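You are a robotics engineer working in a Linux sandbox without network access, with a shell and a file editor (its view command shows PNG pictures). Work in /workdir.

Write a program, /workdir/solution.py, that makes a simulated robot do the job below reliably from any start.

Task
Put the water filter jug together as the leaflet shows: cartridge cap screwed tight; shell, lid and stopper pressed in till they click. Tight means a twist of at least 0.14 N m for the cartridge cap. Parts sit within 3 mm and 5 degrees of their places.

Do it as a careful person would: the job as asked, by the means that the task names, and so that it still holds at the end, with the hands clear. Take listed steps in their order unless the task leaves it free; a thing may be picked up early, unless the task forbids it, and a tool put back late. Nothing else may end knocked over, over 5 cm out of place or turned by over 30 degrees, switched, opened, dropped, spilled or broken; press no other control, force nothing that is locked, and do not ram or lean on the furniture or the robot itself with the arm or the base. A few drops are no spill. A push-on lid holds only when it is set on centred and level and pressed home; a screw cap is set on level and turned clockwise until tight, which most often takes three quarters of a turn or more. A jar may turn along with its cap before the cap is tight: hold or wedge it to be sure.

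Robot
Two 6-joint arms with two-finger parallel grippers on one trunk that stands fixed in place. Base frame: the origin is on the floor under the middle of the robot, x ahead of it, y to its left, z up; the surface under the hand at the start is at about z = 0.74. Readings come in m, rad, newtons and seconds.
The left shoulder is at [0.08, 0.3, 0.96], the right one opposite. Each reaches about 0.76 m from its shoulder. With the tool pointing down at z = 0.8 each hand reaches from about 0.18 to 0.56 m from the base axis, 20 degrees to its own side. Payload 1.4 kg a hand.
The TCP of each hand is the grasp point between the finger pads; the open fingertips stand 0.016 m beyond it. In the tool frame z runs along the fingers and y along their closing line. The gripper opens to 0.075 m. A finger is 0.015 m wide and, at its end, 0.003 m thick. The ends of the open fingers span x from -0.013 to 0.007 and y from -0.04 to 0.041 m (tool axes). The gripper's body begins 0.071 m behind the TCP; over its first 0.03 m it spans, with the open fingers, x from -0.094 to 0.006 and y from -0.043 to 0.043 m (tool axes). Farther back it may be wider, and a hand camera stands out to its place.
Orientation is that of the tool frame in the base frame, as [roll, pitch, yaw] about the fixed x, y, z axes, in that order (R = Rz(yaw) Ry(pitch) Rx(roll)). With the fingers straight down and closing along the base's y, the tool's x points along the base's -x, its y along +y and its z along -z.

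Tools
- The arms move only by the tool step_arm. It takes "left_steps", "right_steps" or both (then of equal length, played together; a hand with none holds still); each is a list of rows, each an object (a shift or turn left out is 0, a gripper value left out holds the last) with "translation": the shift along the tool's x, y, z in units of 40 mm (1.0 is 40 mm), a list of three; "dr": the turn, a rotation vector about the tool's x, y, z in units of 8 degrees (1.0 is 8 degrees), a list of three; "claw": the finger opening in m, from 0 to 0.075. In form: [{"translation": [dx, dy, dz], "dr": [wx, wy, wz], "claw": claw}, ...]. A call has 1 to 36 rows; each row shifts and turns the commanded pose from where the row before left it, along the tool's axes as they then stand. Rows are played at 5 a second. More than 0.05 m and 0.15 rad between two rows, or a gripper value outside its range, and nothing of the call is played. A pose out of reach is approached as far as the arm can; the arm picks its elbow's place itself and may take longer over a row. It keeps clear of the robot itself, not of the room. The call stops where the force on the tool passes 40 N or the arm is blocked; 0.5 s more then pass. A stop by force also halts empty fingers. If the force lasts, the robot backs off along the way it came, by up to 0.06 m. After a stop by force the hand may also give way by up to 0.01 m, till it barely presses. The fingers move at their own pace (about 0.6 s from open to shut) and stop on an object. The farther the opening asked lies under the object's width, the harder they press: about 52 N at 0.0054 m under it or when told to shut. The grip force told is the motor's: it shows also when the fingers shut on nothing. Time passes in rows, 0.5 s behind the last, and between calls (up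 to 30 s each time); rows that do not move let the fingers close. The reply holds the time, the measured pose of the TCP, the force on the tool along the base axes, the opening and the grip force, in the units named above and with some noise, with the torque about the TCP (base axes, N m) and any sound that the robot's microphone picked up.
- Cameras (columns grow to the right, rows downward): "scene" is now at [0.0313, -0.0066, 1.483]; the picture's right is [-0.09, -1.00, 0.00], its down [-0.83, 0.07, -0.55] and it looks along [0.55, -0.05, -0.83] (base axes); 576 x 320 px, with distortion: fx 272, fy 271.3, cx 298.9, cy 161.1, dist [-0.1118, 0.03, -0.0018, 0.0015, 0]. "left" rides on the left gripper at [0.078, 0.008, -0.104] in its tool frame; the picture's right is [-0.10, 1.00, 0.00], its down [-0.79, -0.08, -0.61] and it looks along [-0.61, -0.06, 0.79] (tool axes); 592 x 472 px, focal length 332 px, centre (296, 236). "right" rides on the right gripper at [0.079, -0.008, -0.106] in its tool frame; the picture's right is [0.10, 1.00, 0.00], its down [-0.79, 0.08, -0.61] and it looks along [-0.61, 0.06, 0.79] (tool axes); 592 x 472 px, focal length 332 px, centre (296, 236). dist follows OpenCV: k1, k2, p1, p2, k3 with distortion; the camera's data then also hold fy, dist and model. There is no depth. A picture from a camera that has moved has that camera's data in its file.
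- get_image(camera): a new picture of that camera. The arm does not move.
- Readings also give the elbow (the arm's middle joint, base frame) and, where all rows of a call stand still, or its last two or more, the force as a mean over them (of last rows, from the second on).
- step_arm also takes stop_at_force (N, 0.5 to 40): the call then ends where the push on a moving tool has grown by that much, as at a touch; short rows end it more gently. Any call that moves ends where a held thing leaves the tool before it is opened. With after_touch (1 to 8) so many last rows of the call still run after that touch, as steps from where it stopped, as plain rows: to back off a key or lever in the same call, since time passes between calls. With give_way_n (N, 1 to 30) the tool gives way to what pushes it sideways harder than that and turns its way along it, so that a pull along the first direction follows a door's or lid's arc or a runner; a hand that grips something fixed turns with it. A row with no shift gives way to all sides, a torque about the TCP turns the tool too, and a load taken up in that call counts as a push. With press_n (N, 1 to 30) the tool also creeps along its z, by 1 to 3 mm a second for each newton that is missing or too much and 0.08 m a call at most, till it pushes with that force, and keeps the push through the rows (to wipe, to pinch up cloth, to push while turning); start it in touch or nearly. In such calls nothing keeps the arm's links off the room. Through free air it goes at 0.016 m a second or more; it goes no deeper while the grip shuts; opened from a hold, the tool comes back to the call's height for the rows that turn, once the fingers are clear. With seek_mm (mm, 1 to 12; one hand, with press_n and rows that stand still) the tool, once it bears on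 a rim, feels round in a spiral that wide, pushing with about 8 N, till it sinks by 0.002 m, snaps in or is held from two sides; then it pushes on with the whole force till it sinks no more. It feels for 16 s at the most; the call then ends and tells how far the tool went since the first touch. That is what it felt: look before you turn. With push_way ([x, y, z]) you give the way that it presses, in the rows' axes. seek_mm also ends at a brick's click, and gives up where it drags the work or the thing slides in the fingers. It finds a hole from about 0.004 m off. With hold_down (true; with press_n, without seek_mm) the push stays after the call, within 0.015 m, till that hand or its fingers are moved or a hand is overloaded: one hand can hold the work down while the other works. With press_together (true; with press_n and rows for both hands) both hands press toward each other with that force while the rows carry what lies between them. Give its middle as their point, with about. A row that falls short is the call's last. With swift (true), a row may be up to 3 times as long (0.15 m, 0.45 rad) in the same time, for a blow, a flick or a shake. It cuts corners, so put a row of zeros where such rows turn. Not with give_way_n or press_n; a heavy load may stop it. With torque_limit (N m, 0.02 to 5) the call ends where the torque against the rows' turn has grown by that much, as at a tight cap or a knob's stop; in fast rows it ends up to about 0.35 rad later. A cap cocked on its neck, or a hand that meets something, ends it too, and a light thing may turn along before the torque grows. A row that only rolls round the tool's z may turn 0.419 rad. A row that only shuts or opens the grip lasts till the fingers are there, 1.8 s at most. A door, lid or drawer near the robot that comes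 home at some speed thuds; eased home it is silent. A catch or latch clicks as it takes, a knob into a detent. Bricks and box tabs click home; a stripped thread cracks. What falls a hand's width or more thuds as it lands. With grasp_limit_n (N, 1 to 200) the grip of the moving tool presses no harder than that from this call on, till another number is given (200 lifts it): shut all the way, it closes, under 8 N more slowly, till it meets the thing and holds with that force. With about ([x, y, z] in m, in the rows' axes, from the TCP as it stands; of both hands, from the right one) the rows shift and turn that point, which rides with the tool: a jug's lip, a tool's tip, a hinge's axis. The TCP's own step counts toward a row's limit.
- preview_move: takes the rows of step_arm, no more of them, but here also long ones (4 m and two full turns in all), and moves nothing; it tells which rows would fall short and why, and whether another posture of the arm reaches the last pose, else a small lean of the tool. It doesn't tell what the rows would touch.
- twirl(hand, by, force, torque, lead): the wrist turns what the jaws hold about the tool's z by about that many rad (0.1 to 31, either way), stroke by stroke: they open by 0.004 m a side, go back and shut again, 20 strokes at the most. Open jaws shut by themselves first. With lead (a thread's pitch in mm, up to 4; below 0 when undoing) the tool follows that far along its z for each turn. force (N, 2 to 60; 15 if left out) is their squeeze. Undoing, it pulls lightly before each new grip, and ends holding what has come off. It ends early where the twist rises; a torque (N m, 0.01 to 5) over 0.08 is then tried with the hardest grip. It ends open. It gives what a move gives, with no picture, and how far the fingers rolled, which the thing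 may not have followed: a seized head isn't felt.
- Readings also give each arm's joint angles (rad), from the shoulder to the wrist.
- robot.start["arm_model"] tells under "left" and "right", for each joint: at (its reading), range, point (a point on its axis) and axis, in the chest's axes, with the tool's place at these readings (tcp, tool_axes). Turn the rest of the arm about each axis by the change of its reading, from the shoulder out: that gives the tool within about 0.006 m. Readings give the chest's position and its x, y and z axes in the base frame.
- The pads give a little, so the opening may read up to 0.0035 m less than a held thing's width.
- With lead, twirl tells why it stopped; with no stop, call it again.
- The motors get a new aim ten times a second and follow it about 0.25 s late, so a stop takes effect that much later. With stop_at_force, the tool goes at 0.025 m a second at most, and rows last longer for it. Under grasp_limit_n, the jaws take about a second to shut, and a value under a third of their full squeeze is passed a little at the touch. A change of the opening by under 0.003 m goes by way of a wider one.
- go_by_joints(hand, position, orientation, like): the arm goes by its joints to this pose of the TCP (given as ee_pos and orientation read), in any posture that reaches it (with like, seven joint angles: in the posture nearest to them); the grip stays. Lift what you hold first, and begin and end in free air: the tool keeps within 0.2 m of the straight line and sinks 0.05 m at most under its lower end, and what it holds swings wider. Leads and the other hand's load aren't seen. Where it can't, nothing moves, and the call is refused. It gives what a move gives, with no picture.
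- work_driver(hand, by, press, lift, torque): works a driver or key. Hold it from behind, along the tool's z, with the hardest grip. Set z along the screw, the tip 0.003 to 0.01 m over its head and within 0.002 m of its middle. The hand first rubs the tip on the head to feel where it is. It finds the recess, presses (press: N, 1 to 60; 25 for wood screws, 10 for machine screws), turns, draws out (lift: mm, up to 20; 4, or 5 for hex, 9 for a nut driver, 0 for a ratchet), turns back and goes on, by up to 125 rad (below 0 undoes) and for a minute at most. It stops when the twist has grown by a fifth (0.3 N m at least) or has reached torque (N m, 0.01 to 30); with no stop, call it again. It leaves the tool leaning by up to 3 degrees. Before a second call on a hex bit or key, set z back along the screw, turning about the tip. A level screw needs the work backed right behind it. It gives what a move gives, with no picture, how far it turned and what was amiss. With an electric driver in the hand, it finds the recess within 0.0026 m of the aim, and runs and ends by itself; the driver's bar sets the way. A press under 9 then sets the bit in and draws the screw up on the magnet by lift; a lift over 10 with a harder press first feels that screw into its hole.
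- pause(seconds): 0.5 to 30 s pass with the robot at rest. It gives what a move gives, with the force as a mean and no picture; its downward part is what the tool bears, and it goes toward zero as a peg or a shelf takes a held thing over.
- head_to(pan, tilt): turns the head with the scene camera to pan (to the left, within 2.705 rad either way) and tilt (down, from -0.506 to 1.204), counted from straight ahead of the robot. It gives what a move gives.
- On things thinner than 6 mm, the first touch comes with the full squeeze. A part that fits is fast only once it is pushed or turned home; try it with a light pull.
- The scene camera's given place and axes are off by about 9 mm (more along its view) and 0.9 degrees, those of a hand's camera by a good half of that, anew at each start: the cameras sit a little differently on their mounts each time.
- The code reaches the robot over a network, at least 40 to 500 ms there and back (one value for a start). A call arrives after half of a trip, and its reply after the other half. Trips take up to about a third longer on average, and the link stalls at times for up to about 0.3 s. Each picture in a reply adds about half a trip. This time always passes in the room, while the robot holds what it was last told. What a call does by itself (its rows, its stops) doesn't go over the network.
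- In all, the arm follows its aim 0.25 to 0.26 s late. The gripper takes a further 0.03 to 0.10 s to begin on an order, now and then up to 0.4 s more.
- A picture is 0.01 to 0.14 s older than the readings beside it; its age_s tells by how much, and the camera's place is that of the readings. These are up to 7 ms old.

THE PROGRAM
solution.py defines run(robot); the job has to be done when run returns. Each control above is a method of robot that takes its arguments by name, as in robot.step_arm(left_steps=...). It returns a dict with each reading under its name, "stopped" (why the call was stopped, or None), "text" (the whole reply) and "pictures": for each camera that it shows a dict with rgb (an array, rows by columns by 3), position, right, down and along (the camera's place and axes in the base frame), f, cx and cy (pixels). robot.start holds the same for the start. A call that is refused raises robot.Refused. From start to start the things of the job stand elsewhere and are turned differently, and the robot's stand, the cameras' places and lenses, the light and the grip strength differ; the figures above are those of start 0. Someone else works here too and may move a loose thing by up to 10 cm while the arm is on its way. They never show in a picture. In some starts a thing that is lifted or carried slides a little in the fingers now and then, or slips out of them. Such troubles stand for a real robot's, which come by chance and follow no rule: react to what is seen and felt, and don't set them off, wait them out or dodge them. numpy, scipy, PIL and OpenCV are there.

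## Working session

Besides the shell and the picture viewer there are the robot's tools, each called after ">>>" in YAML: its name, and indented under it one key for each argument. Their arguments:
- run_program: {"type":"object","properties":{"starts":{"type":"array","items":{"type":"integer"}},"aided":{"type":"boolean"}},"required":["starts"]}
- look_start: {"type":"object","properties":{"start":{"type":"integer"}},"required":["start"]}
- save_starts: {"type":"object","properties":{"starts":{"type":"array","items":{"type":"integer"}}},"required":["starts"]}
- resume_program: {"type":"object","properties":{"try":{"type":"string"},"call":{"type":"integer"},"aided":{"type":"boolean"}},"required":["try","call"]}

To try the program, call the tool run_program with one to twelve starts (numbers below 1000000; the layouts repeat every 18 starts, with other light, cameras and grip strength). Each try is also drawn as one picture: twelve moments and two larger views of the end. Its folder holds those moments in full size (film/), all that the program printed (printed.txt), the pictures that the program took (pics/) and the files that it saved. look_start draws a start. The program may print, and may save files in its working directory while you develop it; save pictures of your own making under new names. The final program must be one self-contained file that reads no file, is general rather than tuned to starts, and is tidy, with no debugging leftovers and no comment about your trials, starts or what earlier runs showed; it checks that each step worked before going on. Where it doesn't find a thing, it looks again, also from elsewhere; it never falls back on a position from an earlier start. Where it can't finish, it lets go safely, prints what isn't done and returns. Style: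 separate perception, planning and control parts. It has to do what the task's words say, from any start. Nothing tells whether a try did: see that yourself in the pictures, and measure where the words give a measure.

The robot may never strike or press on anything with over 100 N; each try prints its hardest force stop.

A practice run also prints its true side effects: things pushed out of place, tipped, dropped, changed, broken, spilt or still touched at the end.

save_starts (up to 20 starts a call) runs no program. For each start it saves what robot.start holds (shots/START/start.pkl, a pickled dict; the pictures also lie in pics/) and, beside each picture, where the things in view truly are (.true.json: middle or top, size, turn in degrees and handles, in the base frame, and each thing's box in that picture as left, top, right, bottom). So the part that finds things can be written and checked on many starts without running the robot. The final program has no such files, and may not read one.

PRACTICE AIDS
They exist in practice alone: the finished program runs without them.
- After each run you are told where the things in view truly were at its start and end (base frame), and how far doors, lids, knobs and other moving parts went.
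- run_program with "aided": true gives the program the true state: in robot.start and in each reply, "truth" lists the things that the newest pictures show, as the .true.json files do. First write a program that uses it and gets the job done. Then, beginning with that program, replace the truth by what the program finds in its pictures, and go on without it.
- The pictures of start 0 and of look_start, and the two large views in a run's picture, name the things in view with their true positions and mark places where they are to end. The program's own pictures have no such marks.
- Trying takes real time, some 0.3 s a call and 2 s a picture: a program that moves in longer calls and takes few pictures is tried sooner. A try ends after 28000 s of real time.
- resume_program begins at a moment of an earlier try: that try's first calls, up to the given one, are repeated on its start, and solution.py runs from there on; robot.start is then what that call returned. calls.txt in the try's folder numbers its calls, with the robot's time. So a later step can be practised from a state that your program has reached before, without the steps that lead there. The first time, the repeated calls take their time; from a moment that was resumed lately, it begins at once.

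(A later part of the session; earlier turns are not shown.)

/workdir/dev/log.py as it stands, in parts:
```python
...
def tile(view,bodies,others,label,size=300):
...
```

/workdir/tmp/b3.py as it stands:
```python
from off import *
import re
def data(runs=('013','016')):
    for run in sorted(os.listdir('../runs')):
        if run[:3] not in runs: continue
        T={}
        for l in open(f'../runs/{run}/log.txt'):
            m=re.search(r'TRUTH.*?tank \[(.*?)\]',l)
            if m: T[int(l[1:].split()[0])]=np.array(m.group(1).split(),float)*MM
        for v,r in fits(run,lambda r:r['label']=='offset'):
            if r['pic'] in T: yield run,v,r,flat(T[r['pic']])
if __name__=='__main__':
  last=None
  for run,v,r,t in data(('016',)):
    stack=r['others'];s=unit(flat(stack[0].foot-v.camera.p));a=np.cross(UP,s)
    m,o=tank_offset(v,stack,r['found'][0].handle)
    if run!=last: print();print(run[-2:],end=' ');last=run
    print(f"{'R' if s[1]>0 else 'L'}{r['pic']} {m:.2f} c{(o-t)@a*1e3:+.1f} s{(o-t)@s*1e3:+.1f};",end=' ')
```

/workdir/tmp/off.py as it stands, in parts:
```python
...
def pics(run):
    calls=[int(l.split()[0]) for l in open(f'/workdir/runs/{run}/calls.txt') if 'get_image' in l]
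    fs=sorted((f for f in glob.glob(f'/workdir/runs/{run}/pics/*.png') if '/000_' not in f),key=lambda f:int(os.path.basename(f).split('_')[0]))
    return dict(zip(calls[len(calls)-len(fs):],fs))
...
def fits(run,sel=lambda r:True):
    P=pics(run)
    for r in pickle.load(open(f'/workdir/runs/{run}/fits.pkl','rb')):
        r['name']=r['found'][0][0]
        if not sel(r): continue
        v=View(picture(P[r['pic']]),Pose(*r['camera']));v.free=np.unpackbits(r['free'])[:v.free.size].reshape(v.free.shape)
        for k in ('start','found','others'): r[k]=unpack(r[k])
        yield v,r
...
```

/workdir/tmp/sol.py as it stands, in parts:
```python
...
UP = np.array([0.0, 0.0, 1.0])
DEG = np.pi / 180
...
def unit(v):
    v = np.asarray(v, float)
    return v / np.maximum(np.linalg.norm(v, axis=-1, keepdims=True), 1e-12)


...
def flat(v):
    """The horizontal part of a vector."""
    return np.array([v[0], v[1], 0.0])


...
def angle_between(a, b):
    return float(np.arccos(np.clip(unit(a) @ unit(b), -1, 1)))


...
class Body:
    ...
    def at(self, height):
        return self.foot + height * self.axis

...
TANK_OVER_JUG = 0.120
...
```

>>> run_program:
  starts: [21,27,61,68,71,74,77,78]
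  aided: true

```text
start 21: the program ran to its end; ended at 773 s after 567 calls; force stops 0; side effects: none; picture: runs/018_start21/film.png
truly, at the start (base frame, m): filter tank middle [0.422, 0.145, 0.792], turned -90.0 degrees; carbon block middle [0.401, -0.169, 0.787], turned 15.0 degrees; filter screen middle [0.378, -0.362, 0.757], turned -70.0 degrees; cartridge shell middle [0.542, -0.237, 0.777], turned 36.0 degrees; cartridge cap middle [0.525, -0.15, 0.762], turned 92.0 degrees; tank lid middle [0.32, 0.324, 0.766], turned -58.0 degrees; filler stopper middle [0.464, 0.337, 0.761], turned 121.0 degrees; filter jug middle [0.392, -0.035, 0.841], turned -90.0 degrees; filter board middle [0.392, -0.01, 0.748], turned -90.0 degrees; red napkin middle [0.653, 0.462, 0.775], its own corners [[0.611, 0.451, 0.753], [0.702, 0.397, 0.746], [0.78, 0.463, 0.763], [0.607, 0.568, 0.745]], 40% lying open; blue tea towel middle [0.707, 0.494, 0.759], its own corners [[0.594, 0.541, 0.747], [0.7, 0.498, 0.745], [0.86, 0.429, 0.746], [0.702, 0.374, 0.745]], 23% lying open; linen basket middle [0.727, 0.473, 0.772], turned 0.0 degrees; green dish cloth middle [0.789, 0.477, 0.772], its own corners [[0.716, 0.391, 0.755], [0.86, 0.402, 0.745], [0.81, 0.47, 0.803], [0.697, 0.542, 0.805]], 32% lying open; filter leaflet middle [0.749, 0.024, 0.873], turned -89.0 degrees
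truly, at the end (base frame, m): filter tank middle [0.394, -0.009, 0.912], turned -81.0 degrees; cartridge shell middle [0.394, -0.009, 0.88], turned 57.0 degrees; tank lid middle [0.394, -0.009, 0.954], turned -178.0 degrees; filler stopper middle [0.394, -0.009, 0.973], turned 1.0 degrees
calls 567 sim 773 wall 1569 cpu 77

start 27: the program ran to its end; ended at 975 s after 664 calls; force stops 0; side effects: none; picture: runs/018_start27/film.png
truly, at the start (base frame, m): filter tank middle [0.472, 0.245, 0.792], turned -90.0 degrees; carbon block middle [0.285, -0.006, 0.761], turned 88.0 degrees; filter screen middle [0.461, -0.276, 0.75], turned -151.0 degrees; cartridge shell middle [0.594, -0.125, 0.777], turned -166.0 degrees; cartridge cap middle [0.35, -0.171, 0.769], turned -7.0 degrees; tank lid middle [0.388, 0.43, 0.768], turned -92.0 degrees; filler stopper middle [0.303, 0.141, 0.754], turned -178.0 degrees; filter jug middle [0.442, 0.065, 0.841], turned -90.0 degrees; filter board middle [0.442, 0.09, 0.748], turned -90.0 degrees; filter leaflet middle [0.786, 0.2, 0.873], turned -70.0 degrees; red napkin middle [0.703, 0.562, 0.775], its own corners [[0.661, 0.551, 0.753], [0.752, 0.497, 0.746], [0.83, 0.563, 0.763], [0.657, 0.668, 0.745]], 40% lying open
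truly, at the end (base frame, m): filter tank middle [0.445, 0.093, 0.912], turned -99.0 degrees; tank lid middle [0.445, 0.093, 0.954], turned -170.0 degrees; filler stopper middle [0.445, 0.093, 0.973], turned -148.0 degrees
calls 664 sim 975 wall 1806 cpu 109

start 61: the program ran to its end; ended at 1080 s after 734 calls; force stops 0; side effects: none; picture: runs/018_start61/film.png
truly, at the start (base frame, m): filter tank middle [0.564, 0.258, 0.792], turned -104.0 degrees; carbon block middle [0.422, -0.07, 0.787], turned -116.0 degrees; filter screen middle [0.611, -0.22, 0.762], turned -106.0 degrees; cartridge shell middle [0.678, -0.105, 0.77], turned 85.0 degrees; cartridge cap middle [0.507, -0.269, 0.761], turned 10.0 degrees; tank lid middle [0.458, 0.443, 0.765], turned -172.0 degrees; filler stopper middle [0.432, 0.297, 0.77], turned -128.0 degrees; filter jug middle [0.492, 0.065, 0.841], turned -90.0 degrees; filter board middle [0.492, 0.09, 0.748], turned -90.0 degrees; filter leaflet middle [0.821, 0.143, 0.873], turned -103.0 degrees
truly, at the end (base frame, m): filter tank middle [0.495, 0.091, 0.912], turned -112.0 degrees; cartridge shell middle [0.495, 0.091, 0.88], turned 174.0 degrees; tank lid middle [0.495, 0.091, 0.954], turned 124.0 degrees; filler stopper middle [0.495, 0.091, 0.973], turned -158.0 degrees
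calls 734 sim 1080 wall 1945 cpu 119

start 68: the program ran to its end; ended at 1044 s after 639 calls; force stops 0; side effects: none; picture: runs/018_start68/film.png
truly, at the start (base frame, m): filter tank middle [0.476, 0.259, 0.787], turned 86.0 degrees; carbon block middle [0.414, -0.266, 0.771], turned -148.0 degrees; filter screen middle [0.214, -0.12, 0.758], turned -99.0 degrees; cartridge shell middle [0.531, -0.092, 0.77], turned 89.0 degrees; cartridge cap middle [0.463, -0.182, 0.765], turned -164.0 degrees; tank lid middle [0.235, 0.405, 0.764], turned -171.0 degrees; filler stopper middle [0.342, 0.294, 0.77], turned 176.0 degrees; filter jug middle [0.342, 0.065, 0.841], turned -90.0 degrees; filter board middle [0.342, 0.09, 0.748], turned -90.0 degrees; filter leaflet middle [0.674, 0.203, 0.873], turned -91.0 degrees; red napkin middle [0.603, 0.562, 0.775], its own corners [[0.561, 0.551, 0.753], [0.652, 0.497, 0.746], [0.73, 0.563, 0.763], [0.557, 0.668, 0.745]], 40% lying open; blue tea towel middle [0.657, 0.594, 0.759], its own corners [[0.544, 0.641, 0.747], [0.65, 0.598, 0.745], [0.81, 0.529, 0.746], [0.652, 0.474, 0.745]], 23% lying open; linen basket middle [0.677, 0.573, 0.772], turned 0.0 degrees
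truly, at the end (base frame, m): filter tank middle [0.347, 0.086, 0.912], turned 57.0 degrees; tank lid middle [0.347, 0.086, 0.954], turned -115.0 degrees; filler stopper middle [0.347, 0.086, 0.973], turned -163.0 degrees
calls 639 sim 1044 wall 1857 cpu 84

start 71: the program ran to its end; ended at 1364 s after 798 calls; force stops 0; side effects: none; picture: runs/018_start71/film.png
truly, at the start (base frame, m): filter tank middle [0.472, 0.195, 0.792], turned -90.0 degrees; carbon block middle [0.619, -0.163, 0.761], turned 93.0 degrees; filter screen middle [0.311, -0.067, 0.75], turned -59.0 degrees; cartridge shell middle [0.34, -0.212, 0.793], turned -4.0 degrees; cartridge cap middle [0.492, -0.262, 0.769], turned 36.0 degrees; tank lid middle [0.46, 0.399, 0.764], turned 27.0 degrees; filler stopper middle [0.581, 0.35, 0.754], turned 3.0 degrees; filter jug middle [0.442, 0.015, 0.841], turned -90.0 degrees; filter board middle [0.442, 0.04, 0.748], turned -90.0 degrees; pitted date middle [0.589, 0.822, 0.759], turned -3.0 degrees; red napkin middle [0.703, 0.512, 0.775], its own corners [[0.661, 0.501, 0.753], [0.752, 0.447, 0.746], [0.83, 0.513, 0.763], [0.657, 0.618, 0.745]], 40% lying open; pitted date middle [0.589, 0.87, 0.759], turned 6.0 degrees
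truly, at the end (base frame, m): filter tank middle [0.446, 0.049, 0.912], turned 162.0 degrees; tank lid middle [0.446, 0.049, 0.954], turned -29.0 degrees; filler stopper middle [0.446, 0.049, 0.973], turned -27.0 degrees
calls 798 sim 1364 wall 2310 cpu 97

start 74: the program ran to its end; ended at 931 s after 623 calls; force stops 0; side effects: none; picture: runs/018_start74/film.png
truly, at the start (base frame, m): filter tank middle [0.472, 0.295, 0.792], turned -90.0 degrees; carbon block middle [0.301, 0.077, 0.771], turned -87.0 degrees; filter screen middle [0.536, -0.062, 0.766], turned 33.0 degrees; cartridge shell middle [0.382, -0.253, 0.77], turned 11.0 degrees; cartridge cap middle [0.572, 0.113, 0.762], turned 47.0 degrees; tank lid middle [0.397, 0.476, 0.769], turned 69.0 degrees; filler stopper middle [0.537, 0.498, 0.754], turned 131.0 degrees; filter jug middle [0.442, 0.115, 0.841], turned -90.0 degrees; filter board middle [0.442, 0.14, 0.748], turned -90.0 degrees; filter leaflet middle [0.816, 0.155, 0.873], turned -93.0 degrees
truly, at the end (base frame, m): filter tank middle [0.447, 0.136, 0.912], turned -110.0 degrees; tank lid middle [0.447, 0.136, 0.954], turned 13.0 degrees; filler stopper middle [0.447, 0.136, 0.973], turned 61.0 degrees
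calls 623 sim 931 wall 1741 cpu 97

start 77: the program ran to its end; ended at 925 s after 569 calls; force stops 0; side effects: none; picture: runs/018_start77/film.png
truly, at the start (base frame, m): filter tank middle [0.448, 0.192, 0.792], turned -84.0 degrees; carbon block middle [0.559, 0.057, 0.771], turned -125.0 degrees; filter screen middle [0.524, -0.087, 0.757], turned -176.0 degrees; cartridge shell middle [0.479, -0.373, 0.77], turned -173.0 degrees; cartridge cap middle [0.375, -0.27, 0.769], turned 6.0 degrees; tank lid middle [0.43, 0.365, 0.77], turned 64.0 degrees; filler stopper middle [0.254, 0.098, 0.754], turned 124.0 degrees; filter jug middle [0.392, 0.015, 0.841], turned -90.0 degrees; filter board middle [0.392, 0.04, 0.748], turned -90.0 degrees; red napkin middle [0.653, 0.512, 0.775], its own corners [[0.611, 0.501, 0.753], [0.702, 0.447, 0.746], [0.78, 0.513, 0.763], [0.607, 0.618, 0.745]], 40% lying open; filter leaflet middle [0.723, 0.042, 0.873], turned -96.0 degrees; blue tea towel middle [0.707, 0.544, 0.759], its own corners [[0.594, 0.591, 0.747], [0.7, 0.548, 0.745], [0.86, 0.479, 0.746], [0.702, 0.424, 0.745]], 23% lying open; linen basket middle [0.727, 0.523, 0.772], turned 0.0 degrees
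truly, at the end (base frame, m): filter tank middle [0.396, 0.037, 0.912], turned -95.0 degrees; cartridge shell middle [0.396, 0.037, 0.88], turned -50.0 degrees; tank lid middle [0.396, 0.037, 0.954], turned 14.0 degrees; filler stopper middle [0.396, 0.037, 0.973], turned 71.0 degrees
calls 569 sim 925 wall 1674 cpu 64

start 78: the program ran to its end; ended at 984 s after 693 calls; force stops 0; side effects: none; picture: runs/018_start78/film.png
truly, at the start (base frame, m): filter tank middle [0.522, 0.295, 0.792], turned -90.0 degrees; carbon block middle [0.639, 0.052, 0.771], turned -80.0 degrees; filter screen middle [0.397, -0.129, 0.766], turned 145.0 degrees; cartridge shell middle [0.644, -0.156, 0.777], turned -159.0 degrees; cartridge cap middle [0.537, -0.212, 0.762], turned -169.0 degrees; tank lid middle [0.442, 0.474, 0.769], turned 53.0 degrees; filler stopper middle [0.598, 0.461, 0.77], turned 77.0 degrees; filter jug middle [0.492, 0.115, 0.841], turned -90.0 degrees
truly, at the end (base frame, m): filter tank middle [0.493, 0.143, 0.912], turned -103.0 degrees; cartridge shell middle [0.493, 0.143, 0.88], turned -69.0 degrees; tank lid middle [0.493, 0.143, 0.954], turned -12.0 degrees; filler stopper middle [0.493, 0.143, 0.973], turned 36.0 degrees
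calls 693 sim 984 wall 1803 cpu 91
```

```bash
cd /workdir; python rep.py 018; for d in runs/018*; do echo -n "$(basename $d): "; awk '/insert (left|right)/&&!s{s=1;h=$4} s==1&&/take_fix/{m=m" "$4} s==1&&/TRUTH/{t=$0} s==1&&/lower/{sub(/.*\|/,"",t);print h,m,t;exit}' $d/log.txt; done; cat > tmp/b13.py <<'E'
from b3 import *
last=None
for run,v,r,t in data((sys.argv[1],)):
    stack=r['others'];s=unit(flat(stack[0].foot-v.camera.p));a=np.cross(UP,s);o=stack[0].at(-TANK_OVER_JUG)-r['found'][0].foot
    if run!=last: print();print(run[9:],end=' ');last=run
    print(f"{r['pic']} a{angle_between(s,r['found'][0].handle)/DEG:.0f} {r['match']:.2f} {(o-t)@a*1e3:+.1f};",end=' ')
E
cd tmp; python b13.py 018
```

```text
21 jug [2, 2, -1] tank [-0.4, -0.5] cap 540 | snap; 142:insert : the arm was stopped (stopped in row 12 (right hand): the held; snap; snap
27 jug [2, 4, -5] tank [0.9, -0.4] cap 539 | snap; 146:fetch : neither hand can get there; snap; centre[2.9, -0.4]; centre[-0.1, 0.6]; snap
61 jug [1, 3, -3] tank [1.7, -1.5] cap 540 | snap; snap; centre[-3.3, 1.5]; centre[-1.3, -0.5]; snap
68 jug [6, -3, 2] tank [-1.1, -0.5] cap 540 | snap; snap; centre[2.9, -0.5]; centre[-2.1, -0.5]; snap
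71 jug [4, 12, -17] tank [-0.2, -2.4] cap 541 | 26:take : the tank is not where it was; 191:enter : the tank does not go in; snap; snap; centre[-3.2, 0.6]; snap
74 jug [4, -2, -1] tank [0.6, -1.5] cap 539 | snap; 489:insert : the arm was stopped (stopped in row 10 (left hand): the held ; snap; centre[2.1, -0.5]; snap
77 jug [5, -3, 1] tank [-0.6, 0.5] cap 541 | snap; snap; centre[2.4, 0.5]; snap
78 jug [1, 5, -7] tank [0.0, -1.3] cap 540 | 80:take : the cartridge shell is not where it was; snap; snap; centre[-3.0, 0.7]; snap
018_start21: left  0.68 0.62 0.58 0.62  tank [ 1.  -0.5 57. ] y-80 t1
018_start27: left  0.58 0.56 0.65 0.00  tank [ 1.  -2.5 62. ] y-100 t1
018_start61: left  0.63 0.63 0.65 0.63  tank [-3.   3.5 56. ] y-113 t1
018_start68: left  0.70 0.70 0.70 0.73  tank [ 0.   1.5 56. ] y57 t1
018_start71: left  0.59 0.47 0.43 0.12  tank [18.  -9.5 65. ] y-75 t4
018_start74: left  0.60 0.59 0.54 0.00  tank [ 0.   2.5 54. ] y-113 t0
018_start77: left  0.64 0.65 0.57 0.60  tank [-3.  -0.5 59. ] y-93 t0
018_start78: left  0.68 0.72 0.72 0.61  tank [-1.   3.5 61. ] y-92 t1

21 509 a27 0.52 +0.8; 512 a121 0.51 +0.8; 559 a120 0.54 +0.7; 562 a26 0.53 +0.7; 
27 554 a122 0.45 -0.3; 557 a26 0.53 +0.3; 577 a122 0.47 +0.1; 580 a26 0.52 +1.0; 604 a122 0.47 -0.3; 607 a26 0.54 +0.6; 657 a120 0.45 +0.6; 659 a179 0.51 -0.1; 
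61 624 a12 0.56 +0.4; 627 a123 0.48 +0.0; 648 a11 0.54 +0.7; 651 a123 0.47 +1.1; 679 a12 0.56 +0.9; 682 a123 0.48 +1.5; 726 a135 0.50 +0.9; 729 a24 0.56 +0.3; 
68 535 a134 0.50 +0.4; 538 a11 0.54 +0.1; 565 a134 0.51 +0.4; 568 a11 0.51 -0.2; 587 a134 0.50 +0.3; 590 a12 0.53 +0.4; 632 a179 0.51 -0.5; 634 a121 0.52 +0.8; 
71 712 a139 0.51 +0.8; 715 a30 0.54 +0.3; 743 a139 0.52 +0.8; 746 a30 0.55 +0.0; 791 a121 0.49 +0.9; 793 a180 0.50 +0.1; 
74 545 a122 0.51 +0.9; 547 a178 0.52 -0.0; 570 a122 0.52 +0.9; 572 a178 0.53 -0.2; 616 a121 0.51 +1.4; 618 a179 0.54 -0.4; 
77 482 a136 0.54 -0.1; 485 a11 0.48 +0.9; 507 a137 0.54 -1.4; 510 a11 0.52 +0.8; 561 a2 0.52 +0.7; 564 a124 0.51 -1.1; 
78 616 a121 0.47 +0.0; 618 a179 0.54 -0.2; 641 a121 0.48 -0.1; 643 a179 0.55 +0.3; 685 a123 0.46 +0.3; 688 a25 0.55 +0.2; 
```

```bash
cd /workdir; ./lg 018_start71 24 60 'FIX|take|TRUTH|examine [0-9]'; ./lg 018_start71 60 270 'TRUTH|TROUBLE' | cut -c1-90; cd tmp; python - <<'E'
from off import *
T=[tile(v,r['found'],r['others'],f"{r['pic']} {r['match']:.2f}",size=300) for v,r in fits('018_start71',lambda r:r['label']=='take_fix' and r['pic']<60)][:4]
ks=[r['pic'] for v,r in fits('018_start71',lambda r:r['label']=='take_fix' and r['pic']<60)][:4]
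P=pics('018_start71')
ims=[cv2.resize(cv2.imread(P[k])[::-1,::-1],(300,240),interpolation=cv2.INTER_AREA) for k in ks]
cv2.imwrite('v1.png',np.vstack([np.hstack(ims),np.hstack(T)]))
E
```

```text
[24 t50] examine 0.80 tank c[478.4 187.9 794.6] ax[-2.2 -0.1] tilt2.2 moved [3.5 2.9 2.6]
[24 t50] take left tank c[12 -56.5 38.1] ax[-24.2 -0 ] tilt155.0 
[26 t55] take 0.03 tank c[463.3 162.8 791.7] ax[3 3.3] tilt4.4 moved [-11.5 -22.3 -0.3]
[26 t55] TROUBLE in take : the tank is not where it was
[37 t76] examine 0.84 tank c[402.7 254.1 793.8] ax[-1.7 -0.5] tilt1.7 moved [4.9 8.7 -5.9]
[37 t76] take left tank c[12 -56.5 38.1] ax[-24.2 -0 ] tilt155.0 
[39 t82] take 0.83 tank c[400.8 261 793.6] ax[-2.2 -1.8] tilt2.8 moved [-1 12.7 1.6]
[41 t84] take 0.80 tank c[399.6 261.8 792.9] ax[-2.1 -2.1] tilt2.9 moved [-1.3 0.8 -0.7]
[49 t100] take_fix 0.59 jug c[455.5 23.1 848.9] ax[1.3 3.4] tilt3.7 moved [13 -8.6 7.9]
[49 t100] FIX [459.4 33.3 889.4] [-3.4 -0.2] held foot [-173 -77.9 45.1] tilt 7.9 | in hand [27 -51.5 78.5] lean 24.2 side -3.6
[49 t100] TRUTH jug [442 39.5] -90.0 | 
[51 t103] take_fix 0.47 jug c[458.8 22.4 848.8] ax[0.9 1.9] tilt2.1 moved [3.6 0.2 -0.3]
[51 t103] FIX [461.8 28.5 887.2] [-1.9 -0.3] held foot [-167.2 -87.2 71.1] tilt 1.0 | in hand [27 -51.4 78.6] lean 24.2 side -3.7
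[51 t103] TRUTH jug [442 39.5] -90.0 | 
[53 t106] take_fix 0.43 jug c[450.1 32.5 849.1] ax[0.5 1.9] tilt1.9 moved [-9.4 10.3 -1.8]
[53 t106] FIX [461.8 28.5 887.2] [-1.9 -0.3] held foot [-97.8 -64.5 69 ] tilt 0.5 | in hand [27 -51.4 78.6] lean 24.2 side -3.7
[53 t106] TRUTH jug [442 39.5] -90.0 | 
[57 t113] take_fix 0.12 jug c[459.5 14 865.1] ax[0.3 2.1] tilt2.1 moved [-1.4 -8.4 10.8]
[57 t113] FIX [461.8 28.5 887.2] [-1.9 -0.3] held foot [-1 0.5 56.8] tilt 0.4 | in hand [27 -51.4 78.7] lean 24.3 side -3.7
[57 t113] TRUTH jug [442 39.5] -90.0 | tank [18 -9.5 65 ] y-75 t4
[73 t133] TRUTH jug [442 40.5] -90.0 | tank [18 -9.5 68 ] y-75 t4
[92 t156] TRUTH jug [442.4 40.5] -91.0 | tank [12.6 -9.5 68 ] y-75 t3
[110 t177] TRUTH jug [444.1 43.4] -95.0 | tank [20.9 -13.4 68 ] y-75 t3
[128 t199] TRUTH jug [444.1 43.4] -95.0 | tank [15.9 -8.4 69 ] y-75 t3
[148 t223] TRUTH jug [444.1 44.4] -95.0 | tank [16.9 -17.4 68 ] y-75 t4
[163 t241] TRUTH jug [446.4 45.3] -98.0 | tank [4.6 -13.3 69 ] y-75 t3
[177 t259] TRUTH jug [446.8 46.2] -99.0 | tank [23.2 -16.2 68 ] y-75 t3
[191 t276] TROUBLE in enter : the tank does not go in
[226 t338] TRUTH jug [446.8 46.2] -99.0 | 
[228 t341] TRUTH jug [446.8 46.2] -99.0 | 
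[230 t344] TRUTH jug [446.8 46.2] -99.0 | 
[235 t352] TRUTH jug [446.8 46.2] -99.0 | tank [-4.8 1.8 55 ] y166 t1
[256 t378] TRUTH jug [444.8 48.2] -99.0 | tank [-2.8 0.8 0 ] y166 t0
```

View /workdir/tmp/v1.png

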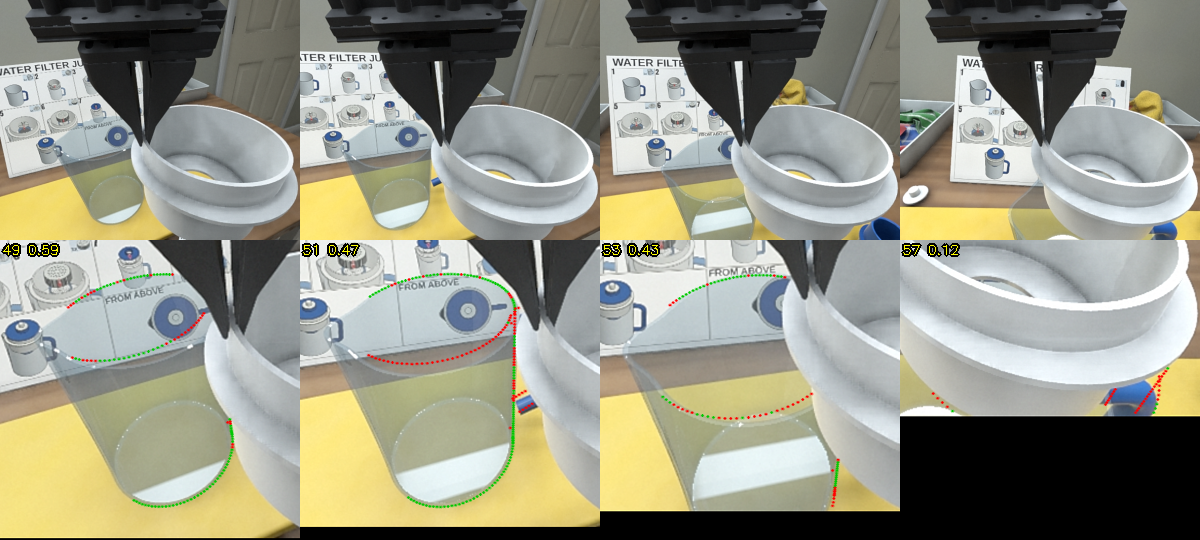

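```bash
cd /workdir && wc -l src/*.py && cat src/70_job.py
```

```text
   127 src/00_geometry.py
   251 src/10_parts.py
   289 src/20_vision.py
   221 src/30_scene.py
   120 src/35_survey.py
    86 src/40_kinematics.py
   302 src/50_planning.py
   196 src/60_control.py
   479 src/70_job.py
  2071 total
# ======================================================================================
# Control: the job
# ======================================================================================

PANS = (0.05, 0.45, -0.35)
FIRM_PUSH = 26  # N
TIGHT = 0.14  # N m
TURN_BIT = 20 * DEG
CENTRED = {LID: 1.3 * MM, STOPPER: 2.2 * MM}  # how near the jug's axis the tank is to be seen once these are on
FEELING_ROUND = ((0, 0), (0, 0), (-1, 0), (1, 0), (0, 1), (0, -1), (-2, 0), (2, 0))
ATTEMPTS = 6


def parking(hand):
    yaw = 70 * DEG * SIDES[hand]
    return Pose(tool_axes(yaw, 10 * DEG), arm_base(hand) + 0.3 * heading(yaw) + 0.05 * UP)


class Job:
    def __init__(self, robot):
        self.link = Link(robot)
        self.arms = {hand: Arm(self.link, hand) for hand in SIDES}
        self.scene = self.planner = None
        self.head_error = np.zeros(3)  # from where the head's camera is said to be to where it is
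        self.viewpoints = {part: [] for part in PARTS}  # from where each part has been looked for
        self.done = []

    # ---------------------------------------------------------------- getting about

    def travel(self, arm, goal, opening=None):
        other = next(other for other in self.arms.values() if other is not arm)
        if goal.gap(parking(arm.hand))[0] > 0.01:
            self.park(other)
        centres, sizes, _ = self.planner.arm_balls(other.hand, joints_at(other.hand, other.pose)[None], other.opening)
        route = self.planner.path(arm.hand, arm.aim, goal, max(arm.opening, opening or 0), arm.held, (centres[0], sizes))
        if route is None:
            raise Trouble("there is no clear way for the arm")
        arm.follow(route, opening)

    def park(self, arm):
        if arm.pose.gap(parking(arm.hand))[0] > 0.03:
            self.travel(arm, parking(arm.hand))

    def withdraw(self, arm):
        """Takes the strain off an arm, lets go of what it should not lift, and raises it."""
        if arm.held and not arm.has(arm.held.grip):
            lost = arm.held.moved(arm.pose)
            if norm(flat(lost.centre - self.scene.jug.foot)) > TANK.radius + lost.shape.radius / 2:
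                self.scene.loose[lost.shape] = self.scene.lying(lost.shape, lost.centre, UP)
            self.let_go(arm)
        if arm.pose.gap(parking(arm.hand))[0] < 0.03:
            return
        arm.play([arm.pose])
        if not arm.held or arm.held.shape in self.scene.inserted:
            self.let_go(arm)
        arm.back_off(0.09 * UP)

    # ---------------------------------------------------------------- looking

    def unfold(self):
        """Finds how the cameras sit on the hands, and swings the arms out of the head's view."""
        for arm in self.arms.values():
            match = arm.calibrate()
            start, end = joints_at(arm.hand, arm.aim), joints_at(arm.hand, parking(arm.hand))
            arm.follow([start, np.r_[start[0], end[1:]], end])
            if match < 0.7:
                arm.calibrate()

    def get_bearings(self):
        self.head_error = np.zeros(3)
        self.scene = self.find_board()
        self.planner = Planner(self.scene)
        self.survey()
        self.register()

    def overview(self, pan):
        for arm in self.arms.values():
            self.park(arm)
        self.link.call("head_to", pan=pan, tilt=1.02)
        picture = self.link.picture("scene")
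        return Survey(View(picture, camera_of(picture).shifted(self.head_error), zoom=2))

    def find_board(self):
        for pan in PANS:
            survey = self.overview(pan)
            found, camera = survey.board(), survey.view.camera
            if found and abs(found[1] / BOARD_SIZE[1] - 1) < 0.08:
                self.head_error = (camera.p[2] - BOARD_Z) * (BOARD_SIZE[1] / found[1] - 1) * UP
                survey.view.camera = camera.shifted(self.head_error)
                return Scene(survey.board()[0], survey.view.camera.p)
        raise Trouble("the board is not to be seen")

    def survey(self, wanted=None):
        """Sees from the head where the jug and the loose parts are by now; turns it if the jug or a wanted part is missing."""
        taken = self.scene.inserted + [arm.held.shape for arm in self.arms.values() if arm.held]
        taken += [part for part, body in self.scene.loose.items() if on_jug(body)]
        for pan in PANS:
            survey = self.overview(pan)
            match, jug = survey.jug(self.scene)
            if match > 0.3:
                self.scene.jug = jug
            survey.update(self.scene, [part for part in PARTS if part not in taken])
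            if match > 0.3 and wanted in (None, *self.scene.loose):
                return

    def look_at(self, body, avoid, **wishes):
        hand, pose = self.planner.viewpoint(body, avoid=avoid[-3:], **wishes)
        avoid.append(pose)
        self.travel(self.arms[hand], pose, MAX_OPENING)
        return self.arms[hand].look()

    def register(self):
        """Shifts what the head has seen to where the hands find the jug."""
        tried, shifts = [], []
        for hand in 2 * list(SIDES):
            view, tool = self.look_at(self.scene.jug, tried, hands=[hand], distance=0.22)
            match, (jug, *_) = locate(view, self.scene.jug.pieces(), self.scene.bodies([JUG]), 0.045, 0.05)
            if match > 0.35:
                shifts.append(flat(Fix(tool, jug).origin - self.scene.jug.foot))
            if len(shifts) == 2:
                break
        if not shifts:
            raise Trouble("the jug is not to be seen")
        self.scene.shift(np.mean(shifts, axis=0))
        self.head_error += np.mean(shifts, axis=0)

    def search(self, part):
        """Finds a patch that may be the part: from the head, or else with the hands all over the table."""
        self.survey(part)
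        for x, y in ((0.13, 0), (0.13, 0.3), (0.13, -0.3), (-0.1, -0.3), (-0.12, 0), (-0.1, 0.3)):
            if part not in self.scene.loose:
                spot = self.scene.lying(part, self.scene.board.apply([x, y, 0]), UP)
                Survey(self.look_at(spot, [], distance=0.3)[0]).update(self.scene, [part])
        if part not in self.scene.loose:
            raise Trouble(f"the {part.name} is not to be seen")
        return self.scene.loose[part]

    def examine(self, part):
        """Finds a part, and makes sure with a close look what it is and how it lies."""
        if part in self.scene.loose and on_jug(self.scene.loose[part]):
            return
        self.scene.ruled_out.clear()
        for _ in range(5):
            guess = self.search(part)
            for _ in range(2):
                match, body = recognise(self.look_at(guess, self.viewpoints[part])[0], self.scene, guess)
                if match > SEEN:
                    break
            del self.scene.loose[part]
            if match > SEEN:
                self.scene.loose[body.shape] = self.scene.settled(body, guess)
            if part in self.scene.loose:
                return
            self.scene.ruled_out.append((part, guess.centre))
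        raise Trouble(f"the {part.name} is not to be found")

    def examine_jug(self, part):
        """Finds out whether a part is in its place, or lies astray on the jug."""
        was_in, tried = part in self.scene.inserted, []
        if was_in:
            self.scene.inserted.remove(part)
        self.scene.loose[part] = self.scene.seated(part, part.mouth)
        for _ in range(2 + was_in):
            match, body = recognise_on_jug(self.look_at(self.scene.loose[part], tried, lean=15 * DEG)[0], self.scene, part)
            if match > SEEN:
                break
        del self.scene.loose[part]
        if match > SEEN and self.scene.in_place(body):
            self.scene.inserted.append(part)
        elif match > SEEN:
            self.scene.loose[part] = body

    def check_held(self, arm, view, tool, others=()):
        """Sees how the part lies in the fingers by now."""
        part, expected = arm.held.shape, [arm.held.moved(tool)]
        if not arm.has(arm.held.grip):
            raise Trouble(f"the {part.name} is not in the hand")
        if len(outline(view, expected, others)[0]) > 0.5 * len(outline(view, expected)[0]):
            match, (body,) = locate(view, expected, others, 0.008)
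            if match > 0.3:
                arm.held = body.moved(tool.inverse())

    def take_fix(self, arm, fix=None, sight=None):
        """Looks at the jug and what is in it, and at the part in the hand."""
        view, tool = sight or arm.look()
        guess = fix or Fix(tool, self.scene.seated(TANK))
        bodies = [guess.expected(tool, Body(part, part.seat * UP)) for part in self.scene.inserted]
        jug = guess.expected(tool, Jug(-TANK_OVER_JUG * UP, UP, self.scene.jug.handle))
        hosts = [body for body in bodies if body.shape in (TANK, LID)] or jug.pieces()
        others = [body for body in bodies if body not in hosts]
        if arm.held:
            self.check_held(arm, view, tool, bodies)
            others.append(arm.held.moved(tool))
        for radius in (0.006, 0.025) if fix else (0.025,):
            match, (host, *_) = locate(view, hosts, others, radius, 2.5 * radius)
            found = Fix(tool, host if bodies else Body(TANK, host.at(TANK_OVER_JUG), host.axis))
            if match > 0.35 and (bodies or norm(found.origin - guess.origin) < radius + 0.015 * (not fix)):
                return found
            if fix and not bodies:  # the tank in the hand hides the jug
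                return fix
        raise Trouble("the jug is not where it was")

    def check_seat(self, arm, part, leeway):
        """Makes sure that a part sits level, and no more than the leeway over its seat."""
        view, tool = arm.look()
        fix = self.take_fix(arm, sight=(view, tool))
        if part in (TANK, LID, BLOCK):  # the fix has found the first two; the screen's height will tell of the block
            return
        tank, *others = (fix.expected(tool, Body(other, other.seat * UP)) for other in self.scene.inserted if other is not part)
        match, height, tilt = seat_of(view, tank, part, [tank, *others])
        if match < 0.3 or abs(height - part.seat) > leeway or tilt > 6 * DEG:
            raise Trouble(f"the {part.name} does not sit in its place")

    # ---------------------------------------------------------------- taking and leaving

    def take(self, arm, held, pose):
        part = held.shape
        body, others = held.moved(pose), self.scene.bodies([part])
        self.travel(arm, pose.shifted(0.045 * backing(pose.R)), opening_at(held, body))
        for standoff, radius in ((0.022, 0.03), (0.0, 0.008)):
            view, tool = arm.look()
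            match, (body,) = locate(view, [body], others, radius)
            if match < SEEN_AGAIN:
                raise Trouble(f"the {part.name} is not where it was")
            goal = carrying(pose, held, body)
            arm.reach(goal.shifted(standoff * backing(goal.R)), 1.2 * MM + standoff / 10)
        arm.grip(0)
        if not arm.has(held.grip):
            raise Trouble(f"the fingers missed the {part.name}")
        arm.held = held
        del self.scene.loose[part]
        arm.back_off(0.04 * UP)
        self.check_held(arm, *arm.look(), others)

    def put_down(self, arm, place):
        (pose,) = least_awkward([self.planner.on_table(arm.hand, arm.held, place)])
        body = as_planned(arm.held).moved(pose)
        self.travel(arm, pose.shifted(0.04 * UP))
        self.check_held(arm, *arm.look())
        pose = carrying(pose, arm.held, body)
        arm.reach(pose.shifted(0.014 * UP), 2 * MM)
        arm.lower(pose.shifted(-0.014 * UP), arm.held.centre)
        self.scene.loose[place.shape] = place
        self.let_go(arm, body.grip.opening)
        arm.back_off(0.045 * backing(pose.R))

    def let_go(self, arm, opening=None):
        arm.held = None
        arm.play([arm.aim.shifted(max(0.0, arm.pose.p[2] - arm.aim.p[2]) * UP)])
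        arm.grip(opening or min(MAX_OPENING, arm.opening + 0.011))

    def fetch(self, part):
        """Gets a part into a hand, in a grasp with which it can be fitted. Gives that arm."""
        for _ in range(5):
            self.examine(part)
            hand, held, pose, stops = self.planner.picking(self.scene.loose[part])
            arm = self.arms[hand]
            self.planner.failed.append((hand, pose))
            self.take(arm, held, pose)
            self.planner.failed.pop()
            stop = self.planner.next_stop(hand, arm.held, stops)
            if stop is None:
                return arm
            self.put_down(arm, stop)
        raise Trouble(f"the {part.name} can't be brought upright")

    # ---------------------------------------------------------------- fitting

    def hover(self, arm, pose):
        """Brings the held part over the jug, looking at each stage of the way."""
        detours = self.planner.coming_in(arm.hand, arm.held, pose)
        self.travel(arm, detours[0] @ pose)
        fix, height = None, arm.held.shape.release + headroom(arm.held.shape)[2]
        for detour in detours:
            fix = self.take_fix(arm, fix)
            arm.line(detour @ fix.pose_for(pose, arm.held, height))
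        return fix

    def enter(self, arm, near, fix):
        """Lets the held part down through or over the rim. If it bears on the rim, tries again a little aside."""
        part = arm.held.shape
        ahead = unit(flat(-near.R[:, 0]))
        for forward, sideways in (5 if part is TANK else 1.4) * MM * np.array(FEELING_ROUND):
            def goal(height):
                return fix.pose_for(near, arm.held, height).shifted(forward * ahead + sideways * np.cross(UP, ahead)), arm.held.foot

            arm.reach(goal(part.mouth + 0.009)[0], 1.5 * MM, arm.held.foot, 0.008)
            fix = self.take_fix(arm, fix)
            arm.reach(goal(part.mouth + 0.007)[0], 1.5 * MM, arm.held.foot, 0.008)
            arm.lower(*goal(part.mouth + 0.003))
            arm.steady(*goal(part.mouth + 0.003))
            if arm.lower(*goal(part.mouth - 0.005)):
                arm.lower(*goal(part.release - MM), 6 * MM)
            if arm.miss(*goal(min((part.mouth + part.release) / 2, part.release + 0.006)))[2] > 0:
                return
        raise Trouble(f"the {part.name} does not go in")

    def insert(self, arm):
        part = arm.held.shape
        (near,) = least_awkward([self.planner.at_jug(arm.hand, arm.held)])
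        if part in CLICKING:
            self.link.clicks_due = 1
        self.enter(arm, near, self.hover(arm, near.shifted(headroom(part))))
        self.scene.inserted.append(part)
        if part in (LID, STOPPER):
            arm.bear_down(arm.held.top, FIRM_PUSH)
        self.let_go(arm)
        arm.back_off(headroom(part))
        self.check_seat(arm, part, 7 * MM if part is CAP else 4 * MM)

    def press(self, part, force):
        """Pushes on a part with the fingertips till it clicks."""
        hand, touching, near = self.planner.pressing(part, force)
        arm = self.arms[hand]
        self.travel(arm, near.shifted(0.06 * UP), part.press)
        fix = self.take_fix(arm)
        arm.reach(fix.pose_for(near, touching, part.seat + 0.012), 1.5 * MM, touching.top)
        fix = self.take_fix(arm, fix)
        arm.lower(fix.pose_for(near, touching, part.seat - 0.003), touching.top)
        arm.bear_down(touching.top, force)
        arm.back_off(0.06 * UP)
        self.check_seat(arm, part, 3 * MM)

    def clasp(self, arm, held, near, fix=None):
        """Shuts the fingers on a part that is in the jug."""
        part = held.shape
        if fix is None:
            self.travel(arm, near.shifted(headroom(part)), held.grip.width + 0.012)
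            fix = self.take_fix(arm)
            arm.reach(fix.pose_for(near, held, part.release + part.height - held.grip.height + 0.008), 1.5 * MM)
        arm.reach(fix.pose_for(near, held, (part.seat + part.release) / 2), 2 * MM)
        fix = self.take_fix(arm, fix)
        arm.settle(fix.pose_for(near, held, (part.seat + part.release) / 2))
        arm.grip(0)
        if not arm.has(held.grip):
            raise Trouble(f"the fingers missed the {part.name}")
        return fix

    def stroke(self, arm, held, span, torques):
        """Turns the clasped cap bit by bit, and notes the torque after each bit. Pushing down keeps the tank and
        the jug from turning along. Gives the angle at which the cap came to a stop; infinite if it didn't."""
        start = arm.pose
        for _ in range(round(span / TURN_BIT)):
            strained = sum(torque > TIGHT for torque in torques[-3:])
            if strained == 3:
                break
            if arm.twist(held.centre, TURN_BIT, 16 + 5 * strained, 1.8 * TIGHT):
                return start.gap(arm.pose)[1]
            torques.append(arm.torque[2])
        return np.inf

    def screw(self):
        """Turns the cap stroke by stroke till, gripped anew twice, it hardly goes any farther, or takes the jug along."""
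        hand, held, first, span = self.planner.turning(CAP)
        arm, fix, torques, stops = self.arms[hand], None, [0.0], [np.inf]
        for _ in range(6 + int(4 * np.pi / span)):
            fix = self.clasp(arm, held, first, fix)
            stops.append(self.stroke(arm, held, span, torques))
            arm.line(arm.pose, 0.02)
            self.let_go(arm)
            if np.isfinite(stops[-1]):
                arm.aim = arm.pose
            if min(torques[-3:]) > TIGHT or max(stops[-2:]) < 14 * DEG:
                arm.back_off(headroom(CAP))
                return self.check_seat(arm, CAP, 2 * MM)
        raise Trouble("the cartridge cap does not get tight")

    def measure_tank(self):
        """How far the tank sits off the jug's axis, from two sides. Each look tells that across its sight."""
        stack = [self.scene.seated(part) for part in self.scene.inserted if part in (TANK, *CLICKING)]
        facings, tried, normals, offsets = bearing(self.scene.jug.handle) + Jug.CLEAR_SIGHTS, [], [], []
        for _ in range(5):
            view, _ = self.look_at(self.scene.jug, tried, lean=30 * DEG, distance=0.24, facings=facings)
            match, offset = tank_offset(view, stack, self.scene.jug.handle)
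            sight = bearing(stack[0].foot - view.camera.p)
            if match > 0.33:
                normals.append(heading(sight + np.pi / 2))
                offsets.append(offset @ normals[-1])
                facings = facings[np.abs(np.sin(facings - sight)) > 0.8]
            if len(offsets) == 2:
                return np.linalg.lstsq(normals, offsets, rcond=0.3)[0]
        raise Trouble("the jug's wall is not to be seen")

    def centre_tank(self, tolerance):
        """The tank has some play in the jug: slides it to the middle by the lid's neck."""
        for attempt in range(5):
            offset = self.measure_tank()
            if norm(offset) < max(tolerance, 0.6 * MM * attempt):
                return
            hand, held, near, span = self.planner.turning(LID)
            arm = self.arms[hand]
            fix = self.clasp(arm, held, near.turned(rot_z(-span / 2), self.scene.jug.foot))
            pulled = flat(fix.place_of(arm.pose, held).top) @ np.outer(*2 * [arm.pose.R[:, 1]])  # by the fingers as they shut
            at_ease, shift = arm.aim, -offset - 0.4 * MM * unit(offset) - pulled
            arm.steady(arm.pose.shifted(shift), held.top, tries=10)
            arm.glide([at_ease.shifted(shift)])
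            self.let_go(arm)
            arm.back_off(headroom(LID) + 0.015 * UP)
        raise Trouble("the tank does not stay in the middle of the jug")

    def latch(self, part):
        """Presses on a part while a click is due. One that sits in its place and stays silent is noted."""
        if part.press is None:
            return
        for force in (FIRM_PUSH, FIRM_PUSH + 8):
            if self.link.clicks_due:
                self.press(part, force)
        if self.link.clicks_due:
            self.link.clicks_due = 0
            print(f"Not certain: the {part.name} sits in its place, but no click was heard.")

    # ---------------------------------------------------------------- the whole job

    def fit(self, part):
        if part not in self.scene.inserted:
            self.insert(self.fetch(part))
        if part is CAP:
            self.screw()
        self.latch(part)
        if part in CENTRED:
            self.centre_tank(CENTRED[part])
            self.latch(part)

    def free_hands(self):
        """Takes both hands away from the work, and sets down what they hold."""
        for arm in self.arms.values():
            self.withdraw(arm)
        for arm in self.arms.values():
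            if arm.held:
                self.put_down(arm, self.planner.laying_aside(arm.hand, arm.held))
            self.park(arm)

    def recover(self):
        """Frees the hands after a step that failed, and finds out what has become of the jug and the next part."""
        self.free_hands()
        part = next((part for part in PARTS if part not in self.done), None)
        on_table = part in self.scene.loose and not on_jug(self.scene.loose[part])
        self.survey()
        if part and not on_table:
            self.examine_jug(part)

    def persevere(self, step, *arguments):
        for attempt in range(ATTEMPTS):
            try:
                if attempt and self.scene:
                    self.recover()
                return step(*arguments)
            except Trouble:
                if attempt == ATTEMPTS - 1:
                    raise

    def finish(self):
        """Leaves both hands empty and clear. What can't be carried to a free place is let down where it is."""
        for attempt in range(4):
            try:
                for arm in self.arms.values():
                    if arm.held and attempt > 1:
                        arm.lower(arm.pose.shifted((TABLE_Z - arm.pose.p[2]) * UP), arm.held.centre)
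                        self.let_go(arm)
                return self.free_hands()
            except Trouble as trouble:
                print(f"The hands are not clear yet ({trouble}).")

    def run(self):
        try:
            self.unfold()
            self.persevere(self.get_bearings)
            for part in PARTS:
                self.persevere(self.fit, part)
                self.done.append(part)
        except Trouble as trouble:
            missing = ", ".join(f"the {part.name}" for part in PARTS if part not in self.done)
            print(f"Not done: {missing} ({trouble}).")
        if self.scene:
            self.finish()


def run(robot):
    Job(robot).run()
```

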